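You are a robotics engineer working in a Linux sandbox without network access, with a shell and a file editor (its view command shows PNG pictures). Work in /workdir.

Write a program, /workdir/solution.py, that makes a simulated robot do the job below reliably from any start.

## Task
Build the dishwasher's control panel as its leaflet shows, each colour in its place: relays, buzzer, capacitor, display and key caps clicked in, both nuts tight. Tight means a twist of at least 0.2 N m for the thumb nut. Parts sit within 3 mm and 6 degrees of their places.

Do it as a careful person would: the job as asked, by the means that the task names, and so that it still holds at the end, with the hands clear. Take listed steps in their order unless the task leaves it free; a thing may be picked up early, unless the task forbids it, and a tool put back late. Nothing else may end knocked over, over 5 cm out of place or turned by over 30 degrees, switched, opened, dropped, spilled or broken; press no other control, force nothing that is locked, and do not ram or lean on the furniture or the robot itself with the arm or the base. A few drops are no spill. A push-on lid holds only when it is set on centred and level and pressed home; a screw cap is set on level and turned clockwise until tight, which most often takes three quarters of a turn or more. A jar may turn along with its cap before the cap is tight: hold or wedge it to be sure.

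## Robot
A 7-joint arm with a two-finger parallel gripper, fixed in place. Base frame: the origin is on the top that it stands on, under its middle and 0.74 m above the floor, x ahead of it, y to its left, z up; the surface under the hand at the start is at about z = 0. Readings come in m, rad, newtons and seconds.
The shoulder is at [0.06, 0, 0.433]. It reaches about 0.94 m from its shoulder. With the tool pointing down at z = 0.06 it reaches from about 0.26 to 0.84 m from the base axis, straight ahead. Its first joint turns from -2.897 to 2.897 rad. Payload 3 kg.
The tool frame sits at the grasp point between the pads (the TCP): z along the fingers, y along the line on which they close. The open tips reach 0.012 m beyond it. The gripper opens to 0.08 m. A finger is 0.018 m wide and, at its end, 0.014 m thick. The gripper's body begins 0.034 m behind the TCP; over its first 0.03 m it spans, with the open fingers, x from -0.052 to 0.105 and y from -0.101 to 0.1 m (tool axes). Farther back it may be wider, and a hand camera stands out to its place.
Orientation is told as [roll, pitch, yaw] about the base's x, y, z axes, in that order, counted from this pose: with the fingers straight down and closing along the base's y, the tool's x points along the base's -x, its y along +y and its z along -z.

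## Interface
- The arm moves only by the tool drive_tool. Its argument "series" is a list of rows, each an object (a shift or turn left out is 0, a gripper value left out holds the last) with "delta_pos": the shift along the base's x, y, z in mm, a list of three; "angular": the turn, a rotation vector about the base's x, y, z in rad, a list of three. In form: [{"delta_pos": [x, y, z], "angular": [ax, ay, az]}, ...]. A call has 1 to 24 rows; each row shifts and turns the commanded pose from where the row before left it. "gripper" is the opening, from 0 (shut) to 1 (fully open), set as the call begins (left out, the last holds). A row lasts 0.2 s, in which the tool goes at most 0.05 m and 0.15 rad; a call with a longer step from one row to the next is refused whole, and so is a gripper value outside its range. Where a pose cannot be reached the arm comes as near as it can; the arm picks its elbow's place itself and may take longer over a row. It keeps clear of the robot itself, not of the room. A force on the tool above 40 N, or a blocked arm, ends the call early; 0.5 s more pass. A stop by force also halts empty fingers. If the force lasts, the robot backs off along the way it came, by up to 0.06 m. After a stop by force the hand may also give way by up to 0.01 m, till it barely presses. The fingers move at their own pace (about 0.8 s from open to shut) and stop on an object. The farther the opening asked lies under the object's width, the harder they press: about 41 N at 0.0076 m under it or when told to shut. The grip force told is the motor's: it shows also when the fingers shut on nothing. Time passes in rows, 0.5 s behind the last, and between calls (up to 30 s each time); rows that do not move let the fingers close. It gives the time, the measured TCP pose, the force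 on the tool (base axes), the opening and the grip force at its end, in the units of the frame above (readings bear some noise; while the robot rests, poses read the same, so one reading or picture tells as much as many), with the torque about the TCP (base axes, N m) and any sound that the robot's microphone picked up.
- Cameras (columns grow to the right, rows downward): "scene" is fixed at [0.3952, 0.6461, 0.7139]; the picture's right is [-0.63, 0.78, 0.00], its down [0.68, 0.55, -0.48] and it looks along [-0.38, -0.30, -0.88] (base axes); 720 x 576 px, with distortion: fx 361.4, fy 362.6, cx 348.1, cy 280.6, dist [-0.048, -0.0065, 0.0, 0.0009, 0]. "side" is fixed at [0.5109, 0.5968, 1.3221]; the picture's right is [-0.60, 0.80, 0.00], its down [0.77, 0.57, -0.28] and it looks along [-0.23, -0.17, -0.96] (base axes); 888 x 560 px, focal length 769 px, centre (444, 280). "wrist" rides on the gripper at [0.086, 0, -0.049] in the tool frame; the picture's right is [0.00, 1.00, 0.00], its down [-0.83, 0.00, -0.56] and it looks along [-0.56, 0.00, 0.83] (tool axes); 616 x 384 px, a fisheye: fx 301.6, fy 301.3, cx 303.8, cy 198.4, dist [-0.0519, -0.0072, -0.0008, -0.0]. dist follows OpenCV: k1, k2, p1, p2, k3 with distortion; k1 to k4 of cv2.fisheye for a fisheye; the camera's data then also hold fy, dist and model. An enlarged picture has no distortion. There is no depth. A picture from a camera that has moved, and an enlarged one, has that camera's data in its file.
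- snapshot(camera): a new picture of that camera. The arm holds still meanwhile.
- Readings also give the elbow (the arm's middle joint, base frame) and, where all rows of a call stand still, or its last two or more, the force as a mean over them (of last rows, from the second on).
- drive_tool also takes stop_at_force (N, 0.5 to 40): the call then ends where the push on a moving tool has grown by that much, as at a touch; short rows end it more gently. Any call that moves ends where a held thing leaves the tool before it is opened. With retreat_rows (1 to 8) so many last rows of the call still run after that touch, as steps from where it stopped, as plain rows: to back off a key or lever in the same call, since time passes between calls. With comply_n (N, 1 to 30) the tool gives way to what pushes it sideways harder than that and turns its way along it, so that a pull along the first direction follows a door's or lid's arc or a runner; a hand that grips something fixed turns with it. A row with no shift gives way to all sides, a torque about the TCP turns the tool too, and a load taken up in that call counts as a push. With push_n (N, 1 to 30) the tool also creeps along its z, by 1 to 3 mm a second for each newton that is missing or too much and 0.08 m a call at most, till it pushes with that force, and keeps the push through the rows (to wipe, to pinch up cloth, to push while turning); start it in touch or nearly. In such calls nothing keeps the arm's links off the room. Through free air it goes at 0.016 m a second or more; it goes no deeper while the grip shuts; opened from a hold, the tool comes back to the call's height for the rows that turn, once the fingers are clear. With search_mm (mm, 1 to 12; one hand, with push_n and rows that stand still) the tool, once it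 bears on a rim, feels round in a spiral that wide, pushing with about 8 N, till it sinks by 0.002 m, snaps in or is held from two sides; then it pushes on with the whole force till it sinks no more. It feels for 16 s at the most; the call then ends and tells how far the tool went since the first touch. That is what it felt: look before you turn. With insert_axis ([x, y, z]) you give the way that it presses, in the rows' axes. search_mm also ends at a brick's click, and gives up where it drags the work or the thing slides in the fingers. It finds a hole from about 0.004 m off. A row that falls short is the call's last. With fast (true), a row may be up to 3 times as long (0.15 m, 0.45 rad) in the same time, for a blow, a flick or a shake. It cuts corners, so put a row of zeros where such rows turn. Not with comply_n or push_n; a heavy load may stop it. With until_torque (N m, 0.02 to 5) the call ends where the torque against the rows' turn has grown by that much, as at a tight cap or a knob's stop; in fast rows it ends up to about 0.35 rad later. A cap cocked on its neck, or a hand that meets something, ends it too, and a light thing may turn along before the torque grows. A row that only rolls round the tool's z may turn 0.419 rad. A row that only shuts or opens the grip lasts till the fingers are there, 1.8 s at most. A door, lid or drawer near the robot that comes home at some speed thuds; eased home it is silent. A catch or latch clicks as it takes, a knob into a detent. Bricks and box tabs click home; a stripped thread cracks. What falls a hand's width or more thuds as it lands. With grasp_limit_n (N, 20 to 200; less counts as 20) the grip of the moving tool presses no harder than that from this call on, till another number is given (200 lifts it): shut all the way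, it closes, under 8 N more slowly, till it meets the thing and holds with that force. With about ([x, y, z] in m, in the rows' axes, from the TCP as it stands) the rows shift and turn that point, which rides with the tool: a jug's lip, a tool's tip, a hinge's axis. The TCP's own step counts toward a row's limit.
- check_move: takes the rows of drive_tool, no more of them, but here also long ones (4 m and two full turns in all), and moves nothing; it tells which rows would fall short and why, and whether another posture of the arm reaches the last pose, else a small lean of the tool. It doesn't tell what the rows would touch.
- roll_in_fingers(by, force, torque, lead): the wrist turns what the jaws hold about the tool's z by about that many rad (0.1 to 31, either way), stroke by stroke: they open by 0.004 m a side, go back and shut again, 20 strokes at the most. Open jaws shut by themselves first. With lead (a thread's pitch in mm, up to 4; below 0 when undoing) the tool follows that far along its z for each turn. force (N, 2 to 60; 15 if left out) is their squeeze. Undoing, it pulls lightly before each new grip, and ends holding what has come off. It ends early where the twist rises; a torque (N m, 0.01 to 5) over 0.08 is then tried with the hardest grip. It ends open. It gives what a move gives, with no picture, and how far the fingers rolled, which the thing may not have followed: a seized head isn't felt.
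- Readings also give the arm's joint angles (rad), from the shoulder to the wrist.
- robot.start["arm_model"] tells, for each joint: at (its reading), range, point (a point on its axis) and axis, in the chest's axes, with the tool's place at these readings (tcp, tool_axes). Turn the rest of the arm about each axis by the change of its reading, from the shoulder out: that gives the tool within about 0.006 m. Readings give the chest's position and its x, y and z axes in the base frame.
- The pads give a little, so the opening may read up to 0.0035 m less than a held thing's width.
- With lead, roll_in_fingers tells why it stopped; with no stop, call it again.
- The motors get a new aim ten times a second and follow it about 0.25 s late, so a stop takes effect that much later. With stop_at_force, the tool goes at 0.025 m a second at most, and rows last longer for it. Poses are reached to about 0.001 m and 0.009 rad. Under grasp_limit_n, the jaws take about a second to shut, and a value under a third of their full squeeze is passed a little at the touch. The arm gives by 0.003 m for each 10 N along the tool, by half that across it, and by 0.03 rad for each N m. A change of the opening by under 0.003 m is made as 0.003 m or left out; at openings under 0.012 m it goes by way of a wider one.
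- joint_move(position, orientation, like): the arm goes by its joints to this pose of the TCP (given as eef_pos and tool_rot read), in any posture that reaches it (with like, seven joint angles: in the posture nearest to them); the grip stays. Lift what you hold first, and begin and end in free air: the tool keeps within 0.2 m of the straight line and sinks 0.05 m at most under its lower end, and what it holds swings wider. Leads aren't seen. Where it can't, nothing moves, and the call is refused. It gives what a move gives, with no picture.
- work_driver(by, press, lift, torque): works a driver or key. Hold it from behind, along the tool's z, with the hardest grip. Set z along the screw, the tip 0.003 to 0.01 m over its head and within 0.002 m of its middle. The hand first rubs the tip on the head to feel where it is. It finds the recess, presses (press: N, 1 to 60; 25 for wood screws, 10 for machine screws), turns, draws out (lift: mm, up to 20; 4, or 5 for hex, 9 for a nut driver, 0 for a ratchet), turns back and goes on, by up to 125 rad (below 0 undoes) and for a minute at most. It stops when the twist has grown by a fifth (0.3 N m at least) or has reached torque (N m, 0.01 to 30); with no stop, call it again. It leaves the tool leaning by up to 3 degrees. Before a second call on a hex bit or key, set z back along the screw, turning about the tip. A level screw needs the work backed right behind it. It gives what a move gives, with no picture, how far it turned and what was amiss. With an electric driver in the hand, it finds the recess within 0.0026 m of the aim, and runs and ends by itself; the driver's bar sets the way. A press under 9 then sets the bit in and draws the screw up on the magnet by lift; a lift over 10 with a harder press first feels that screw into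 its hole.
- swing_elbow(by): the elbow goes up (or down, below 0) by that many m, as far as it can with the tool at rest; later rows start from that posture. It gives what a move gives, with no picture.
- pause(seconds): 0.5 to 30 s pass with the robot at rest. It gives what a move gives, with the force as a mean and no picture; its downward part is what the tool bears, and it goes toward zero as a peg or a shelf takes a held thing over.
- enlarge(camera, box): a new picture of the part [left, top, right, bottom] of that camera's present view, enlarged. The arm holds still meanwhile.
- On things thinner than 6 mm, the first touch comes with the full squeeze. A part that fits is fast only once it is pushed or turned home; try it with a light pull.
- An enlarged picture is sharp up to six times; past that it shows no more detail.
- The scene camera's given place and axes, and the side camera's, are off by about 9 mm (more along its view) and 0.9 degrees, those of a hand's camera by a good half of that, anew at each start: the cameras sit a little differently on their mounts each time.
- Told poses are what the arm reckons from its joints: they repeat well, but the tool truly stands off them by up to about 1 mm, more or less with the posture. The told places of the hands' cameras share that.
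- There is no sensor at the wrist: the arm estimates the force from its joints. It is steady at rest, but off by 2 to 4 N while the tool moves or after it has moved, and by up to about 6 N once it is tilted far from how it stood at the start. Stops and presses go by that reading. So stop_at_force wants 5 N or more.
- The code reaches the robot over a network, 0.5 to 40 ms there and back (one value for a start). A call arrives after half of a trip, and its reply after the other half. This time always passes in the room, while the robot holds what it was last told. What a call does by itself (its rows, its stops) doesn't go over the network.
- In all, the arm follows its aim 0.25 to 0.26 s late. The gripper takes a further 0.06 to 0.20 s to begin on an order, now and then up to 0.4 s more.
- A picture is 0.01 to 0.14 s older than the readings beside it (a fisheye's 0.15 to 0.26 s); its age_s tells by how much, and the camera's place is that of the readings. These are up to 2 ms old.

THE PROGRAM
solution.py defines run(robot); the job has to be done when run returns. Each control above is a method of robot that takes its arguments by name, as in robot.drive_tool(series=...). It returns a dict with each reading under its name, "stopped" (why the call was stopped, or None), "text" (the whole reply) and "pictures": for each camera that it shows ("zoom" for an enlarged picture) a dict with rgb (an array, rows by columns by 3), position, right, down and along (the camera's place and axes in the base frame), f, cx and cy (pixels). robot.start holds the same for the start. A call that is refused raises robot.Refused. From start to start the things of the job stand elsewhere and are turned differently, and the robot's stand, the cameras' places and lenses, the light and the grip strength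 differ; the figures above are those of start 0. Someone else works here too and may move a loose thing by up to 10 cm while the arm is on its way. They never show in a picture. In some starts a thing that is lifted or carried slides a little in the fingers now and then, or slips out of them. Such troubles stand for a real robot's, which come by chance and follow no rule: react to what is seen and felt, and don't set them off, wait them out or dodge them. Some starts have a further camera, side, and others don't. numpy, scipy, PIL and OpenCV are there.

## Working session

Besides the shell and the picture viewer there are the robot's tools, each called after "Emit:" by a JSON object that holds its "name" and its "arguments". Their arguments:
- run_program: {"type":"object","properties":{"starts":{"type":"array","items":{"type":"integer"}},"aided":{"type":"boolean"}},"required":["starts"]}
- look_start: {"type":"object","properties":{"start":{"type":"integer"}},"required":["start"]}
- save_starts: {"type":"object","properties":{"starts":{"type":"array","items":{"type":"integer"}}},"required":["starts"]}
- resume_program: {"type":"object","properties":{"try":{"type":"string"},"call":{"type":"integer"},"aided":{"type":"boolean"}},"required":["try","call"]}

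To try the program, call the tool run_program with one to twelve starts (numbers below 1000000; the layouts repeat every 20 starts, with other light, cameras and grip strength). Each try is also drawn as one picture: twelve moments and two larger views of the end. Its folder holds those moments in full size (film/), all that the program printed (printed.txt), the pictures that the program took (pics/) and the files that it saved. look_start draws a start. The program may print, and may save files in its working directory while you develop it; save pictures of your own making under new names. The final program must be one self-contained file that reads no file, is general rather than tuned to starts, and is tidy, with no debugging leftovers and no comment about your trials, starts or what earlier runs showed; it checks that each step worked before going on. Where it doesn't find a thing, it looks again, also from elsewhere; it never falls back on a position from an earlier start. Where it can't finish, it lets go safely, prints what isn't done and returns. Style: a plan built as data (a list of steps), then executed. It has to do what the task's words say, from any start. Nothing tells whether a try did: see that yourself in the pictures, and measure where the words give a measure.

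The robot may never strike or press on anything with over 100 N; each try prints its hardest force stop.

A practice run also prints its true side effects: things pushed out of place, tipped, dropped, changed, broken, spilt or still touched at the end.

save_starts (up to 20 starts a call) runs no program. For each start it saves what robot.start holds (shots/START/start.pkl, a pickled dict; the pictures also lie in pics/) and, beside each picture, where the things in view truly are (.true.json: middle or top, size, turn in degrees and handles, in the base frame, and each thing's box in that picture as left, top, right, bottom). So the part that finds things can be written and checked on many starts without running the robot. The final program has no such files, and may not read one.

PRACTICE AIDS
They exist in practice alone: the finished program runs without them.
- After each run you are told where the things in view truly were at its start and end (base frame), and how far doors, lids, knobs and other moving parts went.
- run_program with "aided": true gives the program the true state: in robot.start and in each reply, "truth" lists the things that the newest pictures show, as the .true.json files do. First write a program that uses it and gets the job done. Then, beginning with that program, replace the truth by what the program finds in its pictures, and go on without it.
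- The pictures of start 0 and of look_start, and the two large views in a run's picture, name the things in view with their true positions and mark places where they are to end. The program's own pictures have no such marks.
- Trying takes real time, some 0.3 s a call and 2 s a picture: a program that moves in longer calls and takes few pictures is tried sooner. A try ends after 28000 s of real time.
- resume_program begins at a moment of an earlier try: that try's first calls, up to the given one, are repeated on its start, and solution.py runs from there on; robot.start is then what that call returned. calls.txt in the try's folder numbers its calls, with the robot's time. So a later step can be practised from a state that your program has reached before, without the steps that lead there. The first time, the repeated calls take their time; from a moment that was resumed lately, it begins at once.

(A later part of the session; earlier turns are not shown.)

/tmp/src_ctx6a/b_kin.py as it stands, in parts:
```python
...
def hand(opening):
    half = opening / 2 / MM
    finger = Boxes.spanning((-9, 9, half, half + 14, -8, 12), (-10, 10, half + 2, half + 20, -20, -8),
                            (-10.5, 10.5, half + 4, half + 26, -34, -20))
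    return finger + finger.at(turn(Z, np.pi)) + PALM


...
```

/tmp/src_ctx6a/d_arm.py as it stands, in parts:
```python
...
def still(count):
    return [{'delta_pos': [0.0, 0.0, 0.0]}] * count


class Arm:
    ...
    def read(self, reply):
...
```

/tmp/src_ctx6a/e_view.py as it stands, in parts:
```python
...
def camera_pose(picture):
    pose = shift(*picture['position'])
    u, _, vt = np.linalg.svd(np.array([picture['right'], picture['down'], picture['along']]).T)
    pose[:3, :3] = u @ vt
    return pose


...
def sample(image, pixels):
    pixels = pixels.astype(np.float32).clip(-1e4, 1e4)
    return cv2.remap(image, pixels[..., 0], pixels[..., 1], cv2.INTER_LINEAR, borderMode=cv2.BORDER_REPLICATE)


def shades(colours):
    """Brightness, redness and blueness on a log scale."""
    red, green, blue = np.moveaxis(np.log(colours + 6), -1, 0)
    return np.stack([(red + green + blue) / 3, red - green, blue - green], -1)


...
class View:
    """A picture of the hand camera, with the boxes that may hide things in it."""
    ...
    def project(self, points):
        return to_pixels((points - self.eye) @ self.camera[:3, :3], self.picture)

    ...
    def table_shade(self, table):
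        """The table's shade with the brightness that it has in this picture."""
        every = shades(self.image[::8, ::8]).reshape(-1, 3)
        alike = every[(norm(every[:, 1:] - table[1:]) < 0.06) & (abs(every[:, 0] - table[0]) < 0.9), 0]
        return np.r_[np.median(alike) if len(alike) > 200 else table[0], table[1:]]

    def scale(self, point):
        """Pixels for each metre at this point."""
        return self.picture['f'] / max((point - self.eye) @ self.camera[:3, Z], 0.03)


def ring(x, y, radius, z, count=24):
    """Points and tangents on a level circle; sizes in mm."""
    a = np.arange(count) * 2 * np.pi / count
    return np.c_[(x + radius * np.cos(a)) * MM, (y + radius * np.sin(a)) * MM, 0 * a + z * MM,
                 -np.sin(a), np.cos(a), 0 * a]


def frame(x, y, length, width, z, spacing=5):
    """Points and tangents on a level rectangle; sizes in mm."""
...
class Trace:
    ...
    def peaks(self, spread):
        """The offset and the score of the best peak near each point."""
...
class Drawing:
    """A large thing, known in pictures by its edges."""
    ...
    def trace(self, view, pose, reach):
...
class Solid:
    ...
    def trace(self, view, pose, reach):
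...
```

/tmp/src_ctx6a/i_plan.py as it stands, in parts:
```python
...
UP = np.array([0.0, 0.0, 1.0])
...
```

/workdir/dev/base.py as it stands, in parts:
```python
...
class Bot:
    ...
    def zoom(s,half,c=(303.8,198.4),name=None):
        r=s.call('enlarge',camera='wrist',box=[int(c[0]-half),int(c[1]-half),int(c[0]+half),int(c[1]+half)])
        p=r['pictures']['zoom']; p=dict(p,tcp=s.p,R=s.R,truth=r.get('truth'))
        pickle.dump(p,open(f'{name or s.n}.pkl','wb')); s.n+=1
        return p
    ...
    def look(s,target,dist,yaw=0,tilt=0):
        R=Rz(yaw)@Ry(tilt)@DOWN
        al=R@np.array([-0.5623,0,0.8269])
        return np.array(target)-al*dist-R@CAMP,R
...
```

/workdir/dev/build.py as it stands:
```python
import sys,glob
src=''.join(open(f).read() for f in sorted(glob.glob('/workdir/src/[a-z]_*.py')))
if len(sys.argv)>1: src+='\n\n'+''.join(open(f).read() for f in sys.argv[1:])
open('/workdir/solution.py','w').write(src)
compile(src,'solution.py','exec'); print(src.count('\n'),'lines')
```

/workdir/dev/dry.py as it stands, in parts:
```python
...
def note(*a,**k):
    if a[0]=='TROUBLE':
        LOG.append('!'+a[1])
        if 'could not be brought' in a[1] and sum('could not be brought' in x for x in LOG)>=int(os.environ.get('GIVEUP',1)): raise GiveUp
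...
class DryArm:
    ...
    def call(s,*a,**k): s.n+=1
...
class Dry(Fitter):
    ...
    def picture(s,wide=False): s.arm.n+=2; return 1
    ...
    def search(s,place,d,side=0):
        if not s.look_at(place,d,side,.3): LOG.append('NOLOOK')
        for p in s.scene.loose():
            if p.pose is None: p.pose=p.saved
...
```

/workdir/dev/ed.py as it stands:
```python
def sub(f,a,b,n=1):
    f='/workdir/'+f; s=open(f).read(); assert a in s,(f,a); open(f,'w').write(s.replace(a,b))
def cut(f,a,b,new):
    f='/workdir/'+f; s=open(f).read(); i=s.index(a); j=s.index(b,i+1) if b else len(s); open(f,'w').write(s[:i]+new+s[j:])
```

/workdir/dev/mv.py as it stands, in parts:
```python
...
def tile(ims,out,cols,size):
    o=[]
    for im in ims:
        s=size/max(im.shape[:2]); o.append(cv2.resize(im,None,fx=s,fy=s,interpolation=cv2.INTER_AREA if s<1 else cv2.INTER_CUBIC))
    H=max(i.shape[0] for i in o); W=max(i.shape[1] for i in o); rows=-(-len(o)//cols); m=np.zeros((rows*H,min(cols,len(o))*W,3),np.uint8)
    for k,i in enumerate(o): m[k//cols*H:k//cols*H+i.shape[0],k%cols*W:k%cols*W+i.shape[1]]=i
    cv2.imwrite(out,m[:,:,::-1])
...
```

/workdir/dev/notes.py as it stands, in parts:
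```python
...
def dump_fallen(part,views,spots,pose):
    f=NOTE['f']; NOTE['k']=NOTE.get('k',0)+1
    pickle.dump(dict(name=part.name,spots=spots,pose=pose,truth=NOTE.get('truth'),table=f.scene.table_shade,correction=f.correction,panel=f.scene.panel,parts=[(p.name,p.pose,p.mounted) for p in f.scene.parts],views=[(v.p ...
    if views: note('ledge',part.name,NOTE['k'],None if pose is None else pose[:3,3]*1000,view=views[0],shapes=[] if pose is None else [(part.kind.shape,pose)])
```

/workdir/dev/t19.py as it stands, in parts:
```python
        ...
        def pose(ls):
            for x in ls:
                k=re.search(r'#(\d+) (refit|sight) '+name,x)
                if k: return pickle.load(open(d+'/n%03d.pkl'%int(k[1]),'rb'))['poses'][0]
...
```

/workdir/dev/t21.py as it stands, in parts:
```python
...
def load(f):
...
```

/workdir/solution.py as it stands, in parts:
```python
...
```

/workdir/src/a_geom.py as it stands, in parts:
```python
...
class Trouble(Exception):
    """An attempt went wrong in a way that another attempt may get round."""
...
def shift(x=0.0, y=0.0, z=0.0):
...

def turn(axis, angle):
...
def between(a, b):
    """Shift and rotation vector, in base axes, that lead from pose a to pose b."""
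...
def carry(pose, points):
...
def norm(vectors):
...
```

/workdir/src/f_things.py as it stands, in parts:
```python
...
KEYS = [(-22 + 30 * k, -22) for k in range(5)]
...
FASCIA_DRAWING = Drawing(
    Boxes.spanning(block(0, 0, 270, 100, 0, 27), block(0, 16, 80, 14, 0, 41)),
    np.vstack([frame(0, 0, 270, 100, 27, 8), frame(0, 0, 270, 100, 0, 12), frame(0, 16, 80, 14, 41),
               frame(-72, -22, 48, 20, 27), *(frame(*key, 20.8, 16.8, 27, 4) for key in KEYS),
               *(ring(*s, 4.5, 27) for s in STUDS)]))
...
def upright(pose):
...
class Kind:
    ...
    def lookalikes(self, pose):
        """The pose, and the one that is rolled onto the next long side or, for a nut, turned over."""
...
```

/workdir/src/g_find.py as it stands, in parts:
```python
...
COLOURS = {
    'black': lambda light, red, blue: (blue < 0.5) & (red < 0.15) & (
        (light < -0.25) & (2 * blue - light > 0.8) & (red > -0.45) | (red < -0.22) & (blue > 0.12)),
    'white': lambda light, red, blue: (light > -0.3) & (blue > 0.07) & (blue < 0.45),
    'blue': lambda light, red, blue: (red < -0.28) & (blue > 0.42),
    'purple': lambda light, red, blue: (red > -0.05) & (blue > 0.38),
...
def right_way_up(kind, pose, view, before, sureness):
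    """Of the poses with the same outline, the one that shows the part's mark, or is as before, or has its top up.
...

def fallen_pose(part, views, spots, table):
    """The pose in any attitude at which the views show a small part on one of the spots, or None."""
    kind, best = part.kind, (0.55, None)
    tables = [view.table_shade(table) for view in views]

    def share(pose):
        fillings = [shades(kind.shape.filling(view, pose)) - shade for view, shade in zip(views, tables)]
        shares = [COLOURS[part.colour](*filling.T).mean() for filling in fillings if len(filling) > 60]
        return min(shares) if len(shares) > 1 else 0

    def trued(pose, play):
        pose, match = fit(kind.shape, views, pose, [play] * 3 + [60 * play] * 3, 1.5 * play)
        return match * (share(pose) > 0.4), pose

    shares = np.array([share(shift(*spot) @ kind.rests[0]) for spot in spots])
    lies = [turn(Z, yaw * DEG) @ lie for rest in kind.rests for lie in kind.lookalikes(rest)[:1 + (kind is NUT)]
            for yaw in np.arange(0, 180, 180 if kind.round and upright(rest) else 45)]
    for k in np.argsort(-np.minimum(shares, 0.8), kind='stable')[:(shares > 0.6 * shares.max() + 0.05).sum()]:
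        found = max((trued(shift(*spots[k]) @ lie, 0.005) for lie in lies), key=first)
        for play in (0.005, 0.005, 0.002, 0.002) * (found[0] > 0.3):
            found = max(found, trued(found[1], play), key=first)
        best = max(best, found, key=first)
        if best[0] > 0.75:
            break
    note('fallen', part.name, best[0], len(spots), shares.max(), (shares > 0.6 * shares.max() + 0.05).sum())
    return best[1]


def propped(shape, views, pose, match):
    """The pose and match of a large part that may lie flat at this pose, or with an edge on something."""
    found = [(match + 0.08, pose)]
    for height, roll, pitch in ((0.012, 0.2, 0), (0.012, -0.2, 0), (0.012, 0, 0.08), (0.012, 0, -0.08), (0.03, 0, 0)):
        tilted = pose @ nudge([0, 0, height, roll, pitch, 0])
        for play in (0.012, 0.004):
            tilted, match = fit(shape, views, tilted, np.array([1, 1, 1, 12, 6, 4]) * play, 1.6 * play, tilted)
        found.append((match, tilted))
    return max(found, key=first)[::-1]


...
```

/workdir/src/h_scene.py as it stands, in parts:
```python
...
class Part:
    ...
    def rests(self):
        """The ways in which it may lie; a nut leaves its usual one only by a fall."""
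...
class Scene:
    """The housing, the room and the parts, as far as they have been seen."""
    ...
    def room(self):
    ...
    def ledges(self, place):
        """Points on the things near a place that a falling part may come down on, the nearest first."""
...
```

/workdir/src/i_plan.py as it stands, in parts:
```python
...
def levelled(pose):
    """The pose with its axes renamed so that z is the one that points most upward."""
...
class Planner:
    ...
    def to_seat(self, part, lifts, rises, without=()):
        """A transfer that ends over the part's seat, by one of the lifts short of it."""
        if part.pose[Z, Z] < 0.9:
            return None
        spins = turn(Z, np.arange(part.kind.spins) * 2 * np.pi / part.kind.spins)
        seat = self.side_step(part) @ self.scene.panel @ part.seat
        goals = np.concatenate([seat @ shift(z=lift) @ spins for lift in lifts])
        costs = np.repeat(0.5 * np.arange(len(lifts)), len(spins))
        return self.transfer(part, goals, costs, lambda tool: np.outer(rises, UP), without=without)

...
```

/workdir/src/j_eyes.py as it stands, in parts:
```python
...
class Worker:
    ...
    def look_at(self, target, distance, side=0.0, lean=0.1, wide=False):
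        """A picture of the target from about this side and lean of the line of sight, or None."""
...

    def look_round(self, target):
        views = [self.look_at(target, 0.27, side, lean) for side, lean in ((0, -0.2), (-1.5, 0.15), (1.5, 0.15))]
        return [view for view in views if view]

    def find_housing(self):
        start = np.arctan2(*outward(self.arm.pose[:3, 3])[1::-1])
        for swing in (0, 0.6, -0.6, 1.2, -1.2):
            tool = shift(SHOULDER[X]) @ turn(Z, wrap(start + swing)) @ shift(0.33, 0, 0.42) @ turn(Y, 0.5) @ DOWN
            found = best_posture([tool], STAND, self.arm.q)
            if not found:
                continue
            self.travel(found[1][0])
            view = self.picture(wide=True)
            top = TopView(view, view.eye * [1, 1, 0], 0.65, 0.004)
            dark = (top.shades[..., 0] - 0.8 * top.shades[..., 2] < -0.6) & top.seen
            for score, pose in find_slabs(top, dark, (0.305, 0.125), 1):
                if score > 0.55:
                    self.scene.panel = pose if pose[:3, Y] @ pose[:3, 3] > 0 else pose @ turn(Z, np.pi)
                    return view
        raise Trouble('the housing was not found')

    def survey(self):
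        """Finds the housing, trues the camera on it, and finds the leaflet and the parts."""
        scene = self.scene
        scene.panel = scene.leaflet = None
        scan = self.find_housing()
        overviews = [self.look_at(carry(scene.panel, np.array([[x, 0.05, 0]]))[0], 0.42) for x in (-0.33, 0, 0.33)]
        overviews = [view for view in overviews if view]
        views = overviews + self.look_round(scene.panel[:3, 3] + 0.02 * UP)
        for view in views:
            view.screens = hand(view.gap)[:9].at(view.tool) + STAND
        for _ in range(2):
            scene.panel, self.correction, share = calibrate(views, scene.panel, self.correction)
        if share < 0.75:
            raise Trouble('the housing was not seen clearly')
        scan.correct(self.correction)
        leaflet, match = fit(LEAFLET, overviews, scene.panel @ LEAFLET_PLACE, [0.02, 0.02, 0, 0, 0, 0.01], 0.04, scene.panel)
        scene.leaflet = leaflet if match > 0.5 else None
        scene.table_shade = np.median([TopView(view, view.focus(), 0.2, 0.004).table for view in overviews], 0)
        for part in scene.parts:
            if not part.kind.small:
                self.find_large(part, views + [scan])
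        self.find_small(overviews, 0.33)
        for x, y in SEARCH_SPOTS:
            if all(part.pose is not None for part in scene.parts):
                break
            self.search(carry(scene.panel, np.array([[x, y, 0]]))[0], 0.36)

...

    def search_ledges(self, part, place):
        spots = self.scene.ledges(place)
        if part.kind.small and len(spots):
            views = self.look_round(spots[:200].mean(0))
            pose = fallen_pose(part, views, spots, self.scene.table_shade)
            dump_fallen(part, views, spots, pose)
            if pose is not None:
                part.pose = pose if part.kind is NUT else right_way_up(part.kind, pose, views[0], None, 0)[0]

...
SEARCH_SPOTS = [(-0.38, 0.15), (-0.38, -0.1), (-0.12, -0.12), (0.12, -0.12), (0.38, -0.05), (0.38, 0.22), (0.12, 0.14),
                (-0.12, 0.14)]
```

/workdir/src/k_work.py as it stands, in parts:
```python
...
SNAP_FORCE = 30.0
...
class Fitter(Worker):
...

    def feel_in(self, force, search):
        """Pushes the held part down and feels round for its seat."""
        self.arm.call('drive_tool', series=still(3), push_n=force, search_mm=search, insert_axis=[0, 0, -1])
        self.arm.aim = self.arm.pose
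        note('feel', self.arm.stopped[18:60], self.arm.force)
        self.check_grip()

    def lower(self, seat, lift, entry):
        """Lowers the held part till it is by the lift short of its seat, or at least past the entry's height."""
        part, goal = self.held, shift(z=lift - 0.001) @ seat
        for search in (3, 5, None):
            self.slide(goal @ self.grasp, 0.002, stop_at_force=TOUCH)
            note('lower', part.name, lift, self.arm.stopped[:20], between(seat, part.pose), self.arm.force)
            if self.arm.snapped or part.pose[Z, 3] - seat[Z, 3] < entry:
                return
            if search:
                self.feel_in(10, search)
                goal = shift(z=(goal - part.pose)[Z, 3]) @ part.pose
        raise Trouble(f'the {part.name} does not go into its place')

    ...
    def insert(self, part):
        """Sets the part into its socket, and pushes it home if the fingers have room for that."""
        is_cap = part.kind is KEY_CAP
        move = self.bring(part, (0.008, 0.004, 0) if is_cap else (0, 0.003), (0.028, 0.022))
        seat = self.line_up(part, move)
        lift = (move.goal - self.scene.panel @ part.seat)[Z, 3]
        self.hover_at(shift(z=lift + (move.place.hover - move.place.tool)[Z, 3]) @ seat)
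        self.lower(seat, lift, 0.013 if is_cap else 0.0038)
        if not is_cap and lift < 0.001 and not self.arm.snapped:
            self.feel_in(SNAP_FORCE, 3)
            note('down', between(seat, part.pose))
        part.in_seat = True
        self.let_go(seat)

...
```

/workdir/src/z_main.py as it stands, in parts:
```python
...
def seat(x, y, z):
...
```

```bash
cd /workdir && PYTHONPATH=dev python3 - <<'E'
from ed import *
sub('src/g_find.py',"for play in (0.005, 0.005, 0.002, 0.002) * (found[0] > 0.3):","for play in (0.005, 0.005, 0.002, 0.002) if found[0] > 0.3 else ():")
sub('src/k_work.py','''    def feel_in(self, force, search):
        """Pushes the held part down and feels round for its seat."""
        self.arm.call('drive_tool', series=still(3), push_n=force, search_mm=search, insert_axis=[0, 0, -1])
''','''    def feel_in(self, search):
        """Pushes the held part lightly down and feels round for its seat."""
        self.arm.call('drive_tool', series=still(3), push_n=10, search_mm=search, insert_axis=[0, 0, -1], stop_at_force=25)
''')
sub('src/k_work.py',"self.feel_in(10, search)","self.feel_in(search)")
sub('src/k_work.py','''        if not is_cap and lift < 0.001 and not self.arm.snapped:
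            self.feel_in(SNAP_FORCE, 3)
            note('down', between(seat, part.pose))
''','')
sub('src/k_work.py','"""Sets the part into its socket, and pushes it home if the fingers have room for that."""','"""Sets the part into its socket."""')
E
cat dev/ed.py; cat dev/t21.py | head -30; ls runs/028_start33/pics | tail -8; cat runs/028_start33/pics/$(ls runs/028_start33/pics | grep json | tail -1) | head -c 700
```

```text
def sub(f,a,b,n=1):
    f='/workdir/'+f; s=open(f).read(); assert a in s,(f,a); open(f,'w').write(s.replace(a,b))
def cut(f,a,b,new):
    f='/workdir/'+f; s=open(f).read(); i=s.index(a); j=s.index(b,i+1) if b else len(s); open(f,'w').write(s[:i]+new+s[j:])
import glob,re,pickle,numpy as np
exec(open('/workdir/solution.py').read())
np.set_printoptions(precision=2,suppress=True,linewidth=200)
K={s[1]:s[2] for s in PLAN}
def load(f):
    d=pickle.load(open(f,'rb')); v=View(d['picture'],d['tool'],d['gap'],d['correction']); v.screens=Boxes(*d['screens']); return d,v
def shrink(kind,old,pose,view):
    sight=pose[:3,3]-view.eye; sight/=norm(sight)
    t=np.linspace(-.008,.008,81); ways=(pose-old)[:3,3]+np.outer(t,sight)
    c=(norm(ways[:,:2])/.8)**2+(ways[:,2]/np.where(ways[:,2]<0,2,.7))**2+(t*norm(kind.points).max()/.04)**2
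    return shift(*t[np.argmin(c)]*sight)@pose
if __name__=='__main__':
  R=[]
  for f in sorted(glob.glob('runs/026*/n*.pkl')):
    d,v=load(f)
    if d['a'][0]!='in hand' or not d['truth']: continue
    name=d['a'][1]; way,spin=d['a'][3]; pose=d['poses'][0]; T=d['tool']; kind=K[name]
    if not kind.small: continue
    rel=inverse(T)@pose; old=rel.copy(); old[:3,3]-=way; old[:3,:3]=Rotation.from_rotvec(-spin).as_matrix()@rel[:3,:3]; old=T@old
    t=np.array(min(d['truth'],key=lambda t:norm(np.array(t['centre'])-pose[:3,3]))['centre'])
    H=[]
    for along,down,sp,reach in ((.1,.3,.001,2.5),(1.5,2,.001,2.5),(1.5,3,.001,6.5),(4,5,.15,9.5)):
        H.append(fit(kind.shape,[v],old,[along*MM,.5*MM,down*MM,.003,sp,.003],reach*MM,T))
    R.append((f,name,old,pose,t,T,H,v.eye))
  pickle.dump(R,open('/tmp/inhand.pkl','wb'))
119_zoom.json
119_zoom.png
123_zoom.json
123_zoom.png
127_zoom.json
127_zoom.png
132_zoom.json
132_zoom.png
{"position": [0.2352, -0.1162, 0.2883], "right": [-0.7538, 0.6572, -0.0024], "down": [0.6564, 0.7527, -0.0518], "along": [-0.0323, -0.0405, -0.9986], "f": 333.5, "cx": 299.5, "cy": 308.9, "age_s": 0.224}
```

```bash
cd /workdir && python3 dev/build.py && cat > dev/t23.py <<'E'
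import sys,json,time,glob,re,pickle
exec(open('/workdir/dev/t21.py').read().split("def shrink")[0])
sys.path.insert(0,'/workdir/dev'); from mv import tile
def note(*a,**k): print('   ',*a)
T={'23':('capacitor',[0.074,-0.246,0.027]),'28':('display',[0.218,-0.165,0.053]),'33':('black relay',[0.247,-0.138,0.036]),'38':('blue relay',[0.44,-0.214,0.013]),'41':('right nut',[0.115,-0.253,0.058]),'46':('black relay',[0.242,0.426,0.036])}
ims=[]
for s in sys.argv[1:]:
    r=f'runs/028_start{s}'; log=open(r+'/log.txt').read(); name,true=T[s]
    m=re.search(r'survey \[(.*?)\] (\S+)',log); panel=shift(*np.array(m.group(1).split(),float)/1000)@turn(Z,float(m.group(2))*DEG)
    d,v0=load(sorted(glob.glob(r+'/n*.pkl'))[-1]); parts=[Part(*st[1:]) for st in PLAN]; sc=Scene(parts); sc.panel=panel; sc.table_shade=d['table']
    for p in parts:
        if f'RESULT {p.name} True' in log: p.mounted=True; p.pose=panel@p.seat
    part=[p for p in parts if p.name==name][0]; part.tumbled=True
    views=[]
    for f in sorted(glob.glob(r+'/pics/*zoom.json'))[-3:]:
        pic={k:(np.array(x) if isinstance(x,list) else x) for k,x in json.load(open(f)).items()}; pic['rgb']=cv2.imread(f[:-4]+'png')[:,:,::-1].copy()
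        tool=camera_pose(pic)@inverse(v0.lens); v=View(pic,tool,0.04,d['correction']); v.screens=hand(.04)[:9].at(tool)+sc.room(); views.append(v)
    m=re.findall(r'DROPPING .*? \[(.*?)\]',log)[-1]; place=carry(panel,np.array([m.split()],float)/1000)[0]*[1,1,0]
    t=time.time(); pose=fallen_pose(part,views,sc.ledges(place),sc.table_shade)
    print(s,name,None if pose is None else (pose[:3,3]*1000,pose[Z,:3]),np.array(true)*1000,'%.0fs'%(time.time()-t))
    for v in views:
        im=v.picture['rgb'].copy()
        if pose is not None: cv2.polylines(im,[np.rint(cv2.convexHull(v.project(carry(pose,part.kind.points)).astype(np.float32))*16).astype(np.int32)],True,(255,0,255),1,cv2.LINE_AA,4)
        c=np.rint(v.project(np.array(true))).astype(int).clip(100,500); ims.append(im[c[1]-100:c[1]+100,c[0]-100:c[0]+100])
tile(ims,'/workdir/pics/m1.png',6,240)
E
OMP_NUM_THREADS=1 python3 dev/t23.py 23 28 33 38 41 46
```

```text
2005 lines
    fallen capacitor 0.5878583431553139 434 0.9224806201550387 2
23 capacitor (array([  74.08, -245.61,   26.21]), array([-0.09,  1.  ,  0.02])) [  74. -246.   27.] 16s
    fallen display 0.5630362486285636 495 1.0 52
28 display (array([119.98, -53.14, 112.61]), array([ 0.1 , -0.01,  1.  ])) [ 218. -165.   53.] 198s
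    fallen black relay 0.7622406017317369 414 1.0 52
33 black relay (array([ 141.52, -114.55,   82.24]), array([-0.93,  0.01, -0.36])) [ 247. -138.   36.] 17s
    fallen blue relay 0.8393270958366402 317 0.4111111111111111 7
38 blue relay (array([285.89, -95.54,   5.57]), array([-0.9 , -0.04, -0.43])) [ 440. -214.   13.] 10s
    fallen right nut 0.927835621263029 345 0.9104046242774566 1
41 right nut (array([ 114.28, -253.23,   56.92]), array([-0.12,  0.03,  0.99])) [ 115. -253.   58.] 14s
    fallen black relay 0.8009385113214166 299 0.7536231884057971 13
46 black relay (array([242.97, 425.04,  36.68]), array([-0.,  0.,  1.])) [242. 426.  36.] 11s
```

View /workdir/pics/m1.png

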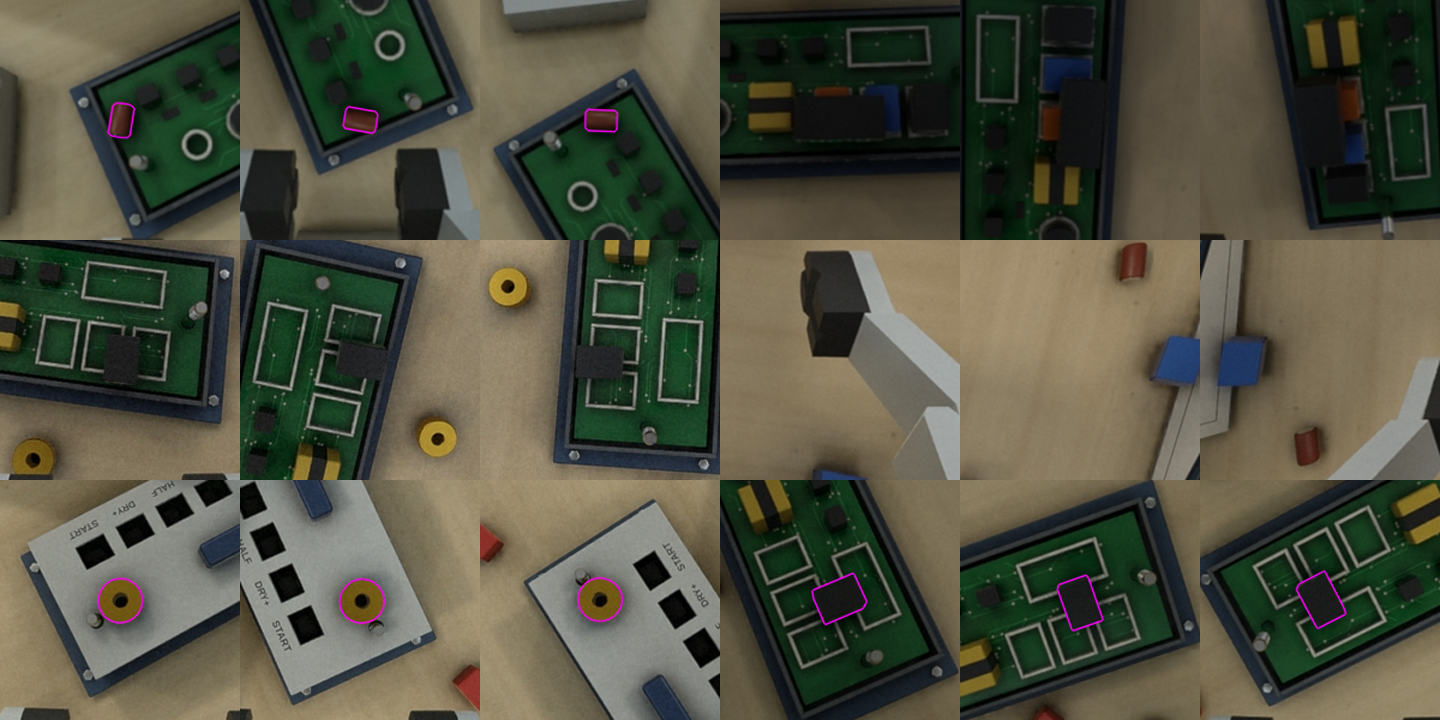

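```bash
cd /workdir && PYTHONPATH=dev python3 - <<'E'
from ed import *
cut('src/g_find.py','def fallen_pose(','def propped(','''def fallen_pose(part, views, spots, table):
    """The pose in any attitude at which the views show a small part on one of the spots, or None."""
    kind, best = part.kind, (0.5, None)
    tables = [view.table_shade(table) for view in views]
    circle = ring(0, 0, norm(kind.points).max() / MM + 4, 0, 48)[:, :3]

    def contrast(pose):
        """By how much more of the part's outline than of its surround has its colour."""
        margins = []
        for view, shade in zip(views, tables):
            filling = kind.shape.filling(view, pose)
            if len(filling) > 150:
                surround = sample(view.image, view.project(pose[:3, 3] + circle)[None])[0]
                margins.append(np.diff([COLOURS[part.colour](*(shades(c) - shade).T).mean() for c in (surround, filling)])[0])
        return min(margins) if len(margins) > 1 else 0

    def trued(pose, play):
        pose, match = fit(kind.shape, views, pose, [play] * 3 + [60 * play] * 3, 1.5 * play)
        return match * min(contrast(pose) / 0.6, 1), pose

    contrasts = np.array([contrast(shift(*spot) @ kind.rests[0]) for spot in spots])
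    lies = [turn(Z, yaw * DEG) @ lie for rest in kind.rests for lie in kind.lookalikes(rest)[:1 + (kind is NUT)]
            for yaw in np.arange(0, 180, 180 if kind.round and upright(rest) else 45)]
    for k in np.argsort(-contrasts)[:8]:
        if contrasts[k] < 0.2 or best[0] > 0.75:
            break
        found = max((trued(shift(*spots[k]) @ lie, 0.005) for lie in lies), key=first)
        for play in (0.005, 0.005, 0.002, 0.002):
            found = max(found, trued(found[1], play), key=first)
        note('  fallen', part.name, spots[k] * 1000, contrasts[k], found[0], contrast(found[1]), found[1][:3, 3] * 1000)
        best = max(best, found, key=first)
    return best[1]


''')
E
python3 dev/build.py; OMP_NUM_THREADS=1 python3 dev/t23.py 23 28 33 38 41 46 | sed -E 's/(\.[0-9]{2})[0-9]+/\1/g; s/ +/ /g'
```

```text
2011 lines
 fallen capacitor [ 72.6 -243.98 20. ] 0.92 0.58 1.0 [ 74.08 -245.61 26.21]
 fallen capacitor [ 72.6 -253.98 20. ] 0.49 0.57 1.0 [ 74.06 -245.6 26.14]
 fallen capacitor [ 72.6 -233.98 20. ] 0.33 0.58 1.0 [ 74.08 -245.6 26.24]
23 capacitor (array([ 74.08, -245.61, 26.21]), array([-0.09, 1. , 0.02])) [ 74. -246. 27.] 19s
 fallen display [ 94.64 -83.87 100. ] 0.39 0.09 0.31 [ 92.19 -91.78 110.57]
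 fallen display [ 224.64 -163.87 42. ] 0.38 0.38 0.54 [ 225.94 -158.67 65.91]
 fallen display [ 214.64 -173.87 42. ] 0.37 0.37 0.60 [ 219.67 -167.1 54.22]
 fallen display [ 214.64 -163.87 42. ] 0.34 0.51 0.72 [ 216.64 -165.91 58.89]
 fallen display [114.64 -73.87 100. ] 0.33 0.25 0.35 [120.04 -61.76 111.59]
 fallen display [ 224.64 -173.87 22. ] 0.32 0.23 0.35 [ 221.02 -176.62 31.19]
 fallen display [124.64 -63.87 100. ] 0.31 0.25 0.35 [120.06 -59.95 111.59]
 fallen display [104.64 -83.87 100. ] 0.31 0.17 0.29 [119.95 -74.79 112.67]
28 display (array([ 216.64, -165.91, 58.89]), array([-0.23, 0.97, -0.01])) [ 218. -165. 53.] 48s
 fallen black relay [263.06 -74.88 24. ] 0.48 0.16 0.35 [264.38 -70.95 40.14]
 fallen black relay [ 303.06 -104.88 6. ] 0.43 0.62 0.46 [ 302.98 -108.91 17.87]
 fallen black relay [ 243.06 -134.88 26. ] 0.41 0.64 0.70 [ 244.61 -135.36 31.02]
 fallen black relay [273.06 -84.88 24. ] 0.41 0.17 0.35 [277.6 -82.05 35.2 ]
 fallen black relay [ 293.06 -104.88 24. ] 0.38 0.40 0.70 [ 299.32 -107.13 13.57]
 fallen black relay [253.06 -64.88 24. ] 0.38 0.21 0.35 [256.22 -60.53 35.3 ]
 fallen black relay [ 253.06 -134.88 26. ] 0.35 0.57 0.54 [ 247.92 -137.89 35.15]
 fallen black relay [ 253.06 -144.88 20. ] 0.35 0.41 0.53 [ 255.58 -144.55 32.73]
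33 black relay (array([ 244.61, -135.36, 31.02]), array([-0.03, 1. , 0.04])) [ 247. -138. 36.] 47s
 fallen blue relay [284.18 -91.84 6. ] 0.39 0.0 0 [286.59 -94.45 4.83]
 fallen blue relay [284.18 -81.84 6. ] 0.30 0.48 0.86 [275.98 -82.87 11.98]
 fallen blue relay [ 294.18 -101.84 6. ] 0.27 0.43 0.34 [ 300.64 -108.53 15.76]
 fallen blue relay [274.18 -71.84 6. ] 0.26 0.45 0.43 [270.68 -78.33 13.88]
 fallen blue relay [274.18 -81.84 6. ] 0.24 0.0 0 [278.76 -87.58 7.36]
 fallen blue relay [ 304.18 -101.84 6. ] 0.23 0.54 0.57 [ 299.1 -109.6 10.45]
38 blue relay (array([ 299.1 , -109.6 , 10.45]), array([-0.94, -0.32, 0.05])) [ 440. -214. 13.] 35s
 fallen right nut [ 114.66 -252.56 50. ] 0.91 0.92 0.92 [ 114.28 -253.23 56.92]
41 right nut (array([ 114.28, -253.23, 56.92]), array([-0.12, 0.03, 0.99])) [ 115. -253. 58.] 16s
 fallen black relay [244.43 426.5 20. ] 0.64 0.80 0.89 [242.97 425.04 36.68]
46 black relay (array([242.97, 425.04, 36.68]), array([-0., 0., 1.])) [242. 426. 36.] 12s
```

```bash
cd /workdir && grep -n "contrast" src/g_find.py | head -3 && PYTHONPATH=dev python3 - <<'E'
from ed import *
sub('src/g_find.py','''def fallen_pose(part, views, spots, table):
    """The pose in any attitude at which the views show a small part on one of the spots, or None."""
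    kind, best = part.kind, (0.5, None)''','''def fallen_pose(part, views, spots, table):
    """Score and pose, in any attitude, of the best sighting of a small part on one of the spots."""
    kind, best = part.kind, (0.0, None)''')
sub('src/g_find.py','''        best = max(best, found, key=first)
    return best[1]
''','''        best = max(best, found, key=first)
    return best
''')
cut('src/j_eyes.py','    def look_round(','    def find_housing','''    def look_round(self, target, spread, lean):
        views = [self.look_at(target, 0.27, *way) for way in ((0, -0.2), (-spread, lean), (spread, lean))]
        return [view for view in views if view]

''')
sub('src/j_eyes.py',"self.look_round(scene.panel[:3, 3] + 0.02 * UP)","self.look_round(scene.panel[:3, 3] + 0.02 * UP, 1.5, 0.15)")
cut('src/j_eyes.py','    def search_ledges(','\n\nSEARCH_SPOTS','''    def search_ledges(self, part, place, least_score):
        spots = self.scene.ledges(place)
        if part.kind.small and len(spots):
            views = self.look_round(spots[:200].mean(0), *self.planner.chance.uniform((0.9, 0.3), (1.7, 0.5)))
            score, pose = fallen_pose(part, views, spots, self.scene.table_shade)
            dump_fallen(part, views, spots, pose)
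            if score > least_score:
                part.pose = pose if part.kind is NUT else right_way_up(part.kind, pose, views[0], None, 0)[0]

    def locate(self, part):
        """Looks for a part where it was last seen, on the things there, all over the table and on the panel."""
        panel = self.scene.panel
        place = panel[:3, 3] if part.last_place is None else part.last_place
        spots = carry(panel, np.array([(x, y, 0) for x, y in SEARCH_SPOTS]))
        looks = [(self.search, place, 0.24 if part.kind.small else 0.36), (self.search_ledges, part, place, 0.72),
                 (self.search, place, 0.3, 1.3), *((self.search, spot, 0.36) for spot in spots[np.argsort(norm(spots - place))]),
                 (self.search_ledges, part, panel[:3, 3], 0.6), (self.search_ledges, part, place, 0.45)]
        for look, *arguments in looks:
            if part.pose is None:
                look(*arguments)
        if part.pose is None:
            raise Trouble(f'the {part.name} was not found')
''')
sub('src/i_plan.py',"        if part.pose[Z, Z] < 0.9:\n            return None\n        spins","        if part.pose[Z, Z] < 0.9:\n            return None\n        spins")
E
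grep -n "def dump_fallen" -A4 dev/notes.py | tail -1; grep -n "aloft" src/*.py
```

```text
155:    def contrast(pose):
167:        return match * min(contrast(pose) / 0.6, 1), pose
169:    contrasts = np.array([contrast(shift(*spot) @ kind.rests[0]) for spot in spots])
43-    if views: note('ledge',part.name,NOTE['k'],None if pose is None else pose[:3,3]*1000,view=views[0],shapes=[] if pose is None else [(part.kind.shape,pose)])
src/h_scene.py:31:    def aloft(self):
src/i_plan.py:157:            pick = self.stance(tools[k], body, around, lift_outs if part.aloft() else self.ways_in(tools[k]))
src/j_eyes.py:162:        parts = [part for part in self.scene.loose() if part.kind.small and part is not self.held and not part.aloft()]
src/k_work.py:18:        if part.kind.small and part.aloft():
```

```bash
cd /workdir && for k in "seated circuit board" "seated fascia" "seated .* nut" "refit circuit board" "refit fascia" "in hand fascia" "in hand circuit board"; do echo -n "$k: "; grep -hoE "$k [0-9.]+" runs/02[4-8]*/log.txt | awk '{printf "%.2f\n",$NF}' | sort | tr '\n' ' '; echo; done; grep -h "seated \(fascia\|circuit\)" runs/02[68]*/log.txt | sed -E 's/ +/ /g; s/^c[0-9]+ #[0-9]+ seated//' | cut -c1-70 | paste - - 
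```

```text
seated circuit board: 0.68 0.72 0.72 0.72 0.73 0.73 0.74 0.74 0.74 0.74 0.75 0.75 0.76 0.78 
seated fascia: 0.48 0.55 0.58 0.59 0.59 0.60 0.61 0.61 
seated .* nut: 0.61 0.62 0.65 0.67 0.67 0.68 0.71 0.73 0.74 0.75 0.76 0.76 0.76 0.77 0.80 0.81 
refit circuit board: 0.00 0.69 0.69 0.70 0.70 0.70 0.72 0.72 0.73 0.73 0.73 0.74 0.74 0.74 0.74 0.75 0.75 0.75 0.75 0.77 
refit fascia: 0.48 0.49 0.49 0.51 0.54 0.54 0.54 0.58 0.59 0.60 0.63 0.65 0.68 
in hand fascia: 0.45 0.45 0.47 0.47 0.48 0.48 0.51 0.55 
in hand circuit board: 0.49 0.54 0.56 0.63 0.63 0.64 0.64 0.65 0.65 0.68 0.69 0.71 0.71 0.72 
 circuit board 0.6844 [ 0.5 -0.5 0.4]mm [0.1 0.1 0.1]deg	 fascia 0.5477 [ 0.4 0.3 -0.2]mm [-0.1 -0.7 0. ]deg
 circuit board 0.7408 [ 0.1 -0.1 0.4]mm [ 0.2 0. -0.2]deg	 fascia 0.5912 [-0.2 -0.4 0.8]mm [-0.2 -0.6 0. ]deg
 circuit board 0.7193 [ 0.1 -0.3 0.2]mm [0.1 0.2 0.1]deg	 fascia 0.5959 [-0.4 0. -0.3]mm [ 0.2 -0.5 -0. ]deg
 circuit board 0.7539 [-0.3 0.3 0.2]mm [0.2 0. 0.1]deg	 fascia 0.6117 [0.5 0.1 0.1]mm [ 0.3 -0.2 -0.1]deg
 circuit board 0.7637 [-0. 0.1 0.4]mm [-0.1 -0. 0. ]deg	 circuit board 0.7379 [-0.1 0.2 0.8]mm [ 0. 0.1 -0.1]deg
 fascia 0.4766 [-1.3 3. -0.3]mm [ 0.2 -0.9 -0. ]deg	 circuit board 0.7152 [-0.3 0.5 0.8]mm [0.3 0.1 0. ]deg
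 fascia 0.5916 [-1.9 0.1 0.3]mm [ 0.4 -0.4 0.1]deg	 circuit board 0.7784 [-0.2 -0.4 0.6]mm [0.1 0. 0. ]deg
 fascia 0.5797 [-0.3 -0.3 -0.2]mm [-0.3 -0.2 -0.2]deg	 circuit board 0.7293 [ 0.1 -0.7 0.3]mm [0. 0.1 0. ]deg
 circuit board 0.7202 [-0.9 -1. 0.5]mm [ 0.1 0.2 -0. ]deg	 circuit board 0.7411 [0.7 0.2 0.3]mm [-0. -0. 0.]deg
 circuit board 0.7472 [-0.2 -0.6 0.5]mm [0. 0.1 0.1]deg	 circuit board 0.7397 [-0.1 0.4 0.3]mm [-0.2 -0.2 0. ]deg
 fascia 0.613 [ 0.2 0. -0.4]mm [-0.5 -0.5 -0.1]deg	 circuit board 0.7303 [ 0.6 -0.2 0.4]mm [ 0.1 0.2 -0. ]deg
```

```bash
cd /workdir && python3 dev/build.py && cat > dev/t24.py <<'E'
import sys
exec(open('/workdir/dev/t21.py').read().split("def shrink")[0])
sys.path.insert(0,'/workdir/dev'); from mv import tile
L=[]
for f in sorted(glob.glob('runs/02[68]*/n*.pkl')):
    d,v=load(f)
    if d['a'][0] in('seated','refit','in hand') and d['a'][1]=='fascia': L.append((d['a'][2],f,d,v))
L.sort(key=lambda t:(t[2]['a'][0],t[0])); ims=[]
for kind in ('seated','refit'):
  for sc,f,d,v in [l for l in L if l[2]['a'][0]==kind][:3]:
    pose=d['poses'][0]; t=FASCIA_DRAWING.trace(v,pose,.0008); st=.0008*v.scale(pose[:3,3]); m,w=t.peaks(st)
    g=np.exp(-(2*m/st)**2)*np.minimum(w/.35,1); im=v.picture['rgb'].copy(); print(f,kind,sc,g.mean(),len(g),st)
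    for p,x in zip(t.pixels,g): cv2.circle(im,np.rint(p).astype(int).tolist(),2,(0,200,0) if x>.5 else (255,0,0),-1)
    ims.append(im)
tile(ims,'/workdir/pics/m1.png',3,520)
E
python3 dev/t24.py
```

```text
2011 lines
runs/026_start35/n030.pkl seated 0.4765561364748344 0.5216226972191637 246 1.5261323398210758
runs/026_start24/n031.pkl seated 0.5476768637750496 0.5238046575793165 212 1.811575148797632
runs/026_start37/n036.pkl seated 0.5796656243348401 0.5101024633094481 205 1.5751176641320226
runs/026_start35/n028.pkl refit 0.47655912777744996 0.40611098982342037 240 1.642865477630394
runs/028_start41/n027.pkl refit 0.4863391388161547 0.473405295401698 213 1.7330853620966766
runs/026_start25/n046.pkl refit 0.4924835611901089 0.4278401525219449 211 1.7289736135661875
```

View /workdir/pics/m1.png

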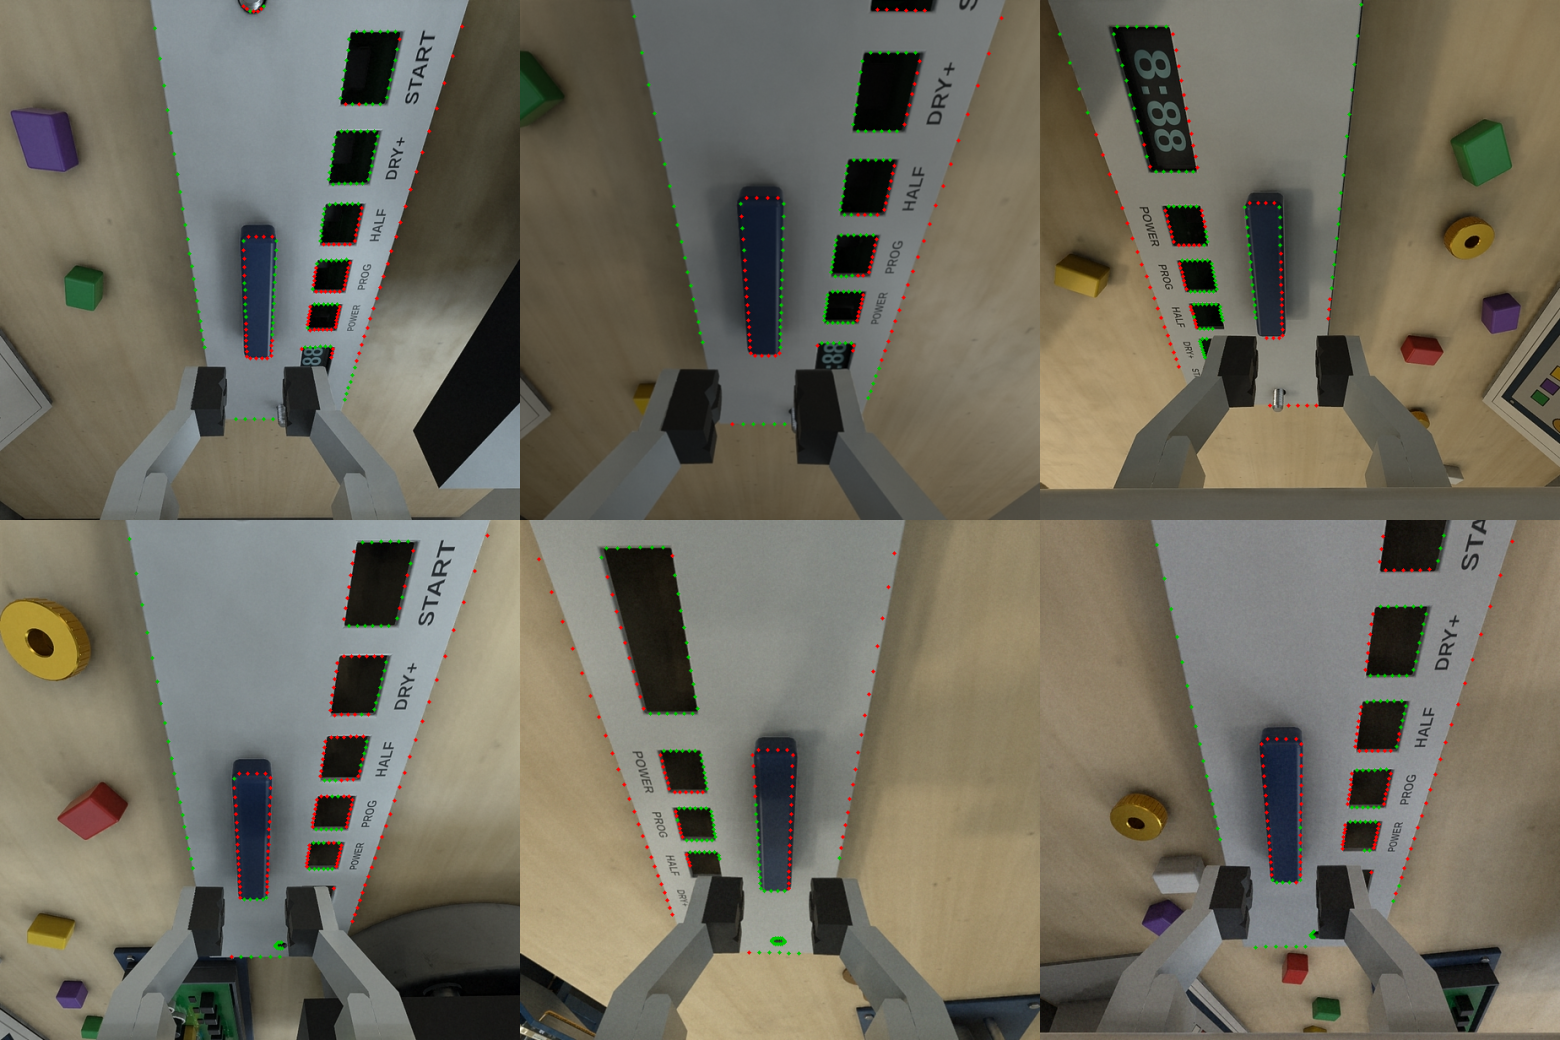

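```bash
cd /workdir && cat > dev/t25.py <<'E'
import sys
exec(open('/workdir/dev/t21.py').read().split("def shrink")[0])
L=[]
for f in sorted(glob.glob('runs/02[68]*/n*.pkl')):
    d,v=load(f)
    if d['a'][0] in('seated','refit','in hand') and d['a'][1]=='fascia': L.append((d,v))
P=dict(W=100,Ln=270,hw=14,hl=80,hz=41,hy=16,kw=20.8,kh=16.8,ky=-22,kz=27,dw=48,dh=20,dy=-22,sr=4.5,kx=0,dx=-72)
def make(p):
    return Drawing(FASCIA_DRAWING.boxes,np.vstack([frame(0,0,p['Ln'],p['W'],27,8),frame(0,0,p['Ln'],p['W'],0,12),frame(0,p['hy'],p['hl'],p['hw'],p['hz']),frame(p['dx'],p['dy'],p['dw'],p['dh'],27),*(frame(k[0]+p['kx'],p['ky'],p['kw'],p['kh'],p['kz'],4) for k in KEYS),*(ring(*s,p['sr'],27) for s in STUDS)]))
poses=[d['poses'][0] for d,v in L]
def score(p,keep=False):
    D=make(p); R=[fit(D,[v],q,[.001,.001,.0007,.003,.003,.005],.0012) for (d,v),q in zip(L,poses)]
    if keep: poses[:]=[r[0] for r in R]
    return np.mean([r[1] for r in R]),min(r[1] for r in R)
best=score(P,True); print(len(L),best)
for it in range(3):
    for k in ('W','hw','kw','kh','ky','Ln','hl','hz','hy','dw','dh','dy','dx','kx','sr'):
        for s in (.4,-.4):
            while True:
                Q={**P,k:round(P[k]+s*(1 if it<2 else .5),2)}; r=score(Q)
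                if r[0]>best[0]+.001: P,best=Q,r
                else: break
    best=score(P,True); print(best,P,flush=True)
E
OMP_NUM_THREADS=1 timeout 560 python3 dev/t25.py
```

```text
29 (np.float64(0.5808642154319318), 0.4153934039380306)
(np.float64(0.6987372973114154), 0.6009506890392322) {'W': 100.0, 'Ln': 270, 'hw': 14, 'hl': 78.8, 'hz': 41, 'hy': 15.6, 'kw': 21.2, 'kh': 16.0, 'ky': -22, 'kz': 27, 'dw': 48, 'dh': 18.8, 'dy': -22.4, 'sr': 4.5, 'kx': 0, 'dx': -72}
(np.float64(0.746550363715519), 0.6839649674762013) {'W': 99.6, 'Ln': 270, 'hw': 14, 'hl': 78.8, 'hz': 41, 'hy': 15.6, 'kw': 21.2, 'kh': 15.6, 'ky': -22, 'kz': 27, 'dw': 48, 'dh': 19.2, 'dy': -22.4, 'sr': 4.5, 'kx': 0, 'dx': -72}
(np.float64(0.7527262764259681), 0.6833752466662235) {'W': 99.6, 'Ln': 270, 'hw': 14.2, 'hl': 78.8, 'hz': 41, 'hy': 15.6, 'kw': 21.2, 'kh': 15.6, 'ky': -22, 'kz': 27, 'dw': 48, 'dh': 19.2, 'dy': -22.4, 'sr': 4.5, 'kx': 0, 'dx': -72}
```

```bash
cd /workdir && cat > dev/t26.py <<'E'
import sys
exec(open('/workdir/dev/t21.py').read().split("def shrink")[0])
E=[]
for f in sorted(glob.glob('runs/02[68]*/n*.pkl')):
    d,v=load(f)
    if d['a'][0] in('seated','refit','in hand') and d['a'][1]=='fascia' and d['truth']:
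        t=[t for t in d['truth'] if 'fascia' in t['name']][0]; q=d['poses'][0]
        play={'seated':[.001,.001,.003,.01,.01,.005],'refit':[.004,.004,.0003,0,0,.02],'in hand':[.0015,.0005,.002,.003,.001,.003]}[d['a'][0]]
        p,m=fit(FASCIA_DRAWING,[v],q,play,.005,v.tool if d['a'][0]=='in hand' else q)
        e=carry(inverse(p),np.array([t['centre']]))[0]*1000-[0,0,20.5]
        E.append((d['a'][0],*e,*(between(np.eye(4),levelled(p))[1][:2]*0+p[Z,:2]/DEG),m))
for k in ('seated','refit','in hand'):
    A=np.array([e[1:] for e in E if e[0]==k]); print(k,len(A),'mean',A.mean(0),'sd',A.std(0),'max',abs(A).max(0),'min match',A[:,-1].min())
E
python3 dev/t26.py; PYTHONPATH=dev python3 - <<'E'
from ed import *
sub('src/f_things.py','''frame(0, 0, 270, 100, 27, 8), frame(0, 0, 270, 100, 0, 12), frame(0, 16, 80, 14, 41),
               frame(-72, -22, 48, 20, 27), *(frame(*key, 20.8, 16.8, 27, 4) for key in KEYS),''','''frame(0, 0, 270, 99.6, 27, 8), frame(0, 0, 270, 99.6, 0, 12), frame(0, 15.6, 78.8, 14.2, 41),
               frame(-72, -22.4, 48, 19.2, 27), *(frame(*key, 21.2, 15.6, 27, 4) for key in KEYS),''')
E
python3 dev/build.py; python3 dev/t26.py
```

```text
seated 8 mean [ 0.78  0.6   0.56 -0.1   0.71  0.6 ] sd [0.65 1.02 0.47 0.2  0.31 0.04] max [1.5  2.24 1.07 0.37 1.35 0.67] min match 0.5460506802346572
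refit 13 mean [ 0.51  0.47  0.9  -0.    0.    0.56] sd [0.73 0.79 0.35 0.   0.   0.07] max [1.63 2.02 1.5  0.   0.   0.68] min match 0.46797582995574216
in hand 8 mean [ 0.57  0.43 -0.02 -0.13  0.03  0.52] sd [0.55 1.35 0.39 0.27 0.19 0.05] max [1.58 2.66 0.57 0.45 0.35 0.6 ] min match 0.42045918478179367
2011 lines
seated 8 mean [ 0.67  0.22  0.91 -0.07  0.35  0.78] sd [0.67 0.99 0.42 0.13 0.09 0.04] max [1.55 1.8  1.49 0.25 0.51 0.82] min match 0.7106026394742634
refit 13 mean [ 0.37  0.23  1.02 -0.    0.    0.71] sd [0.56 0.78 0.21 0.   0.   0.04] max [1.62 1.49 1.31 0.   0.   0.81] min match 0.6567303716057374
in hand 8 mean [ 0.31  0.07  0.32 -0.1   0.1   0.69] sd [0.75 1.28 0.3  0.28 0.16 0.02] max [1.13 2.26 0.86 0.49 0.32 0.72] min match 0.6457175396639303
```

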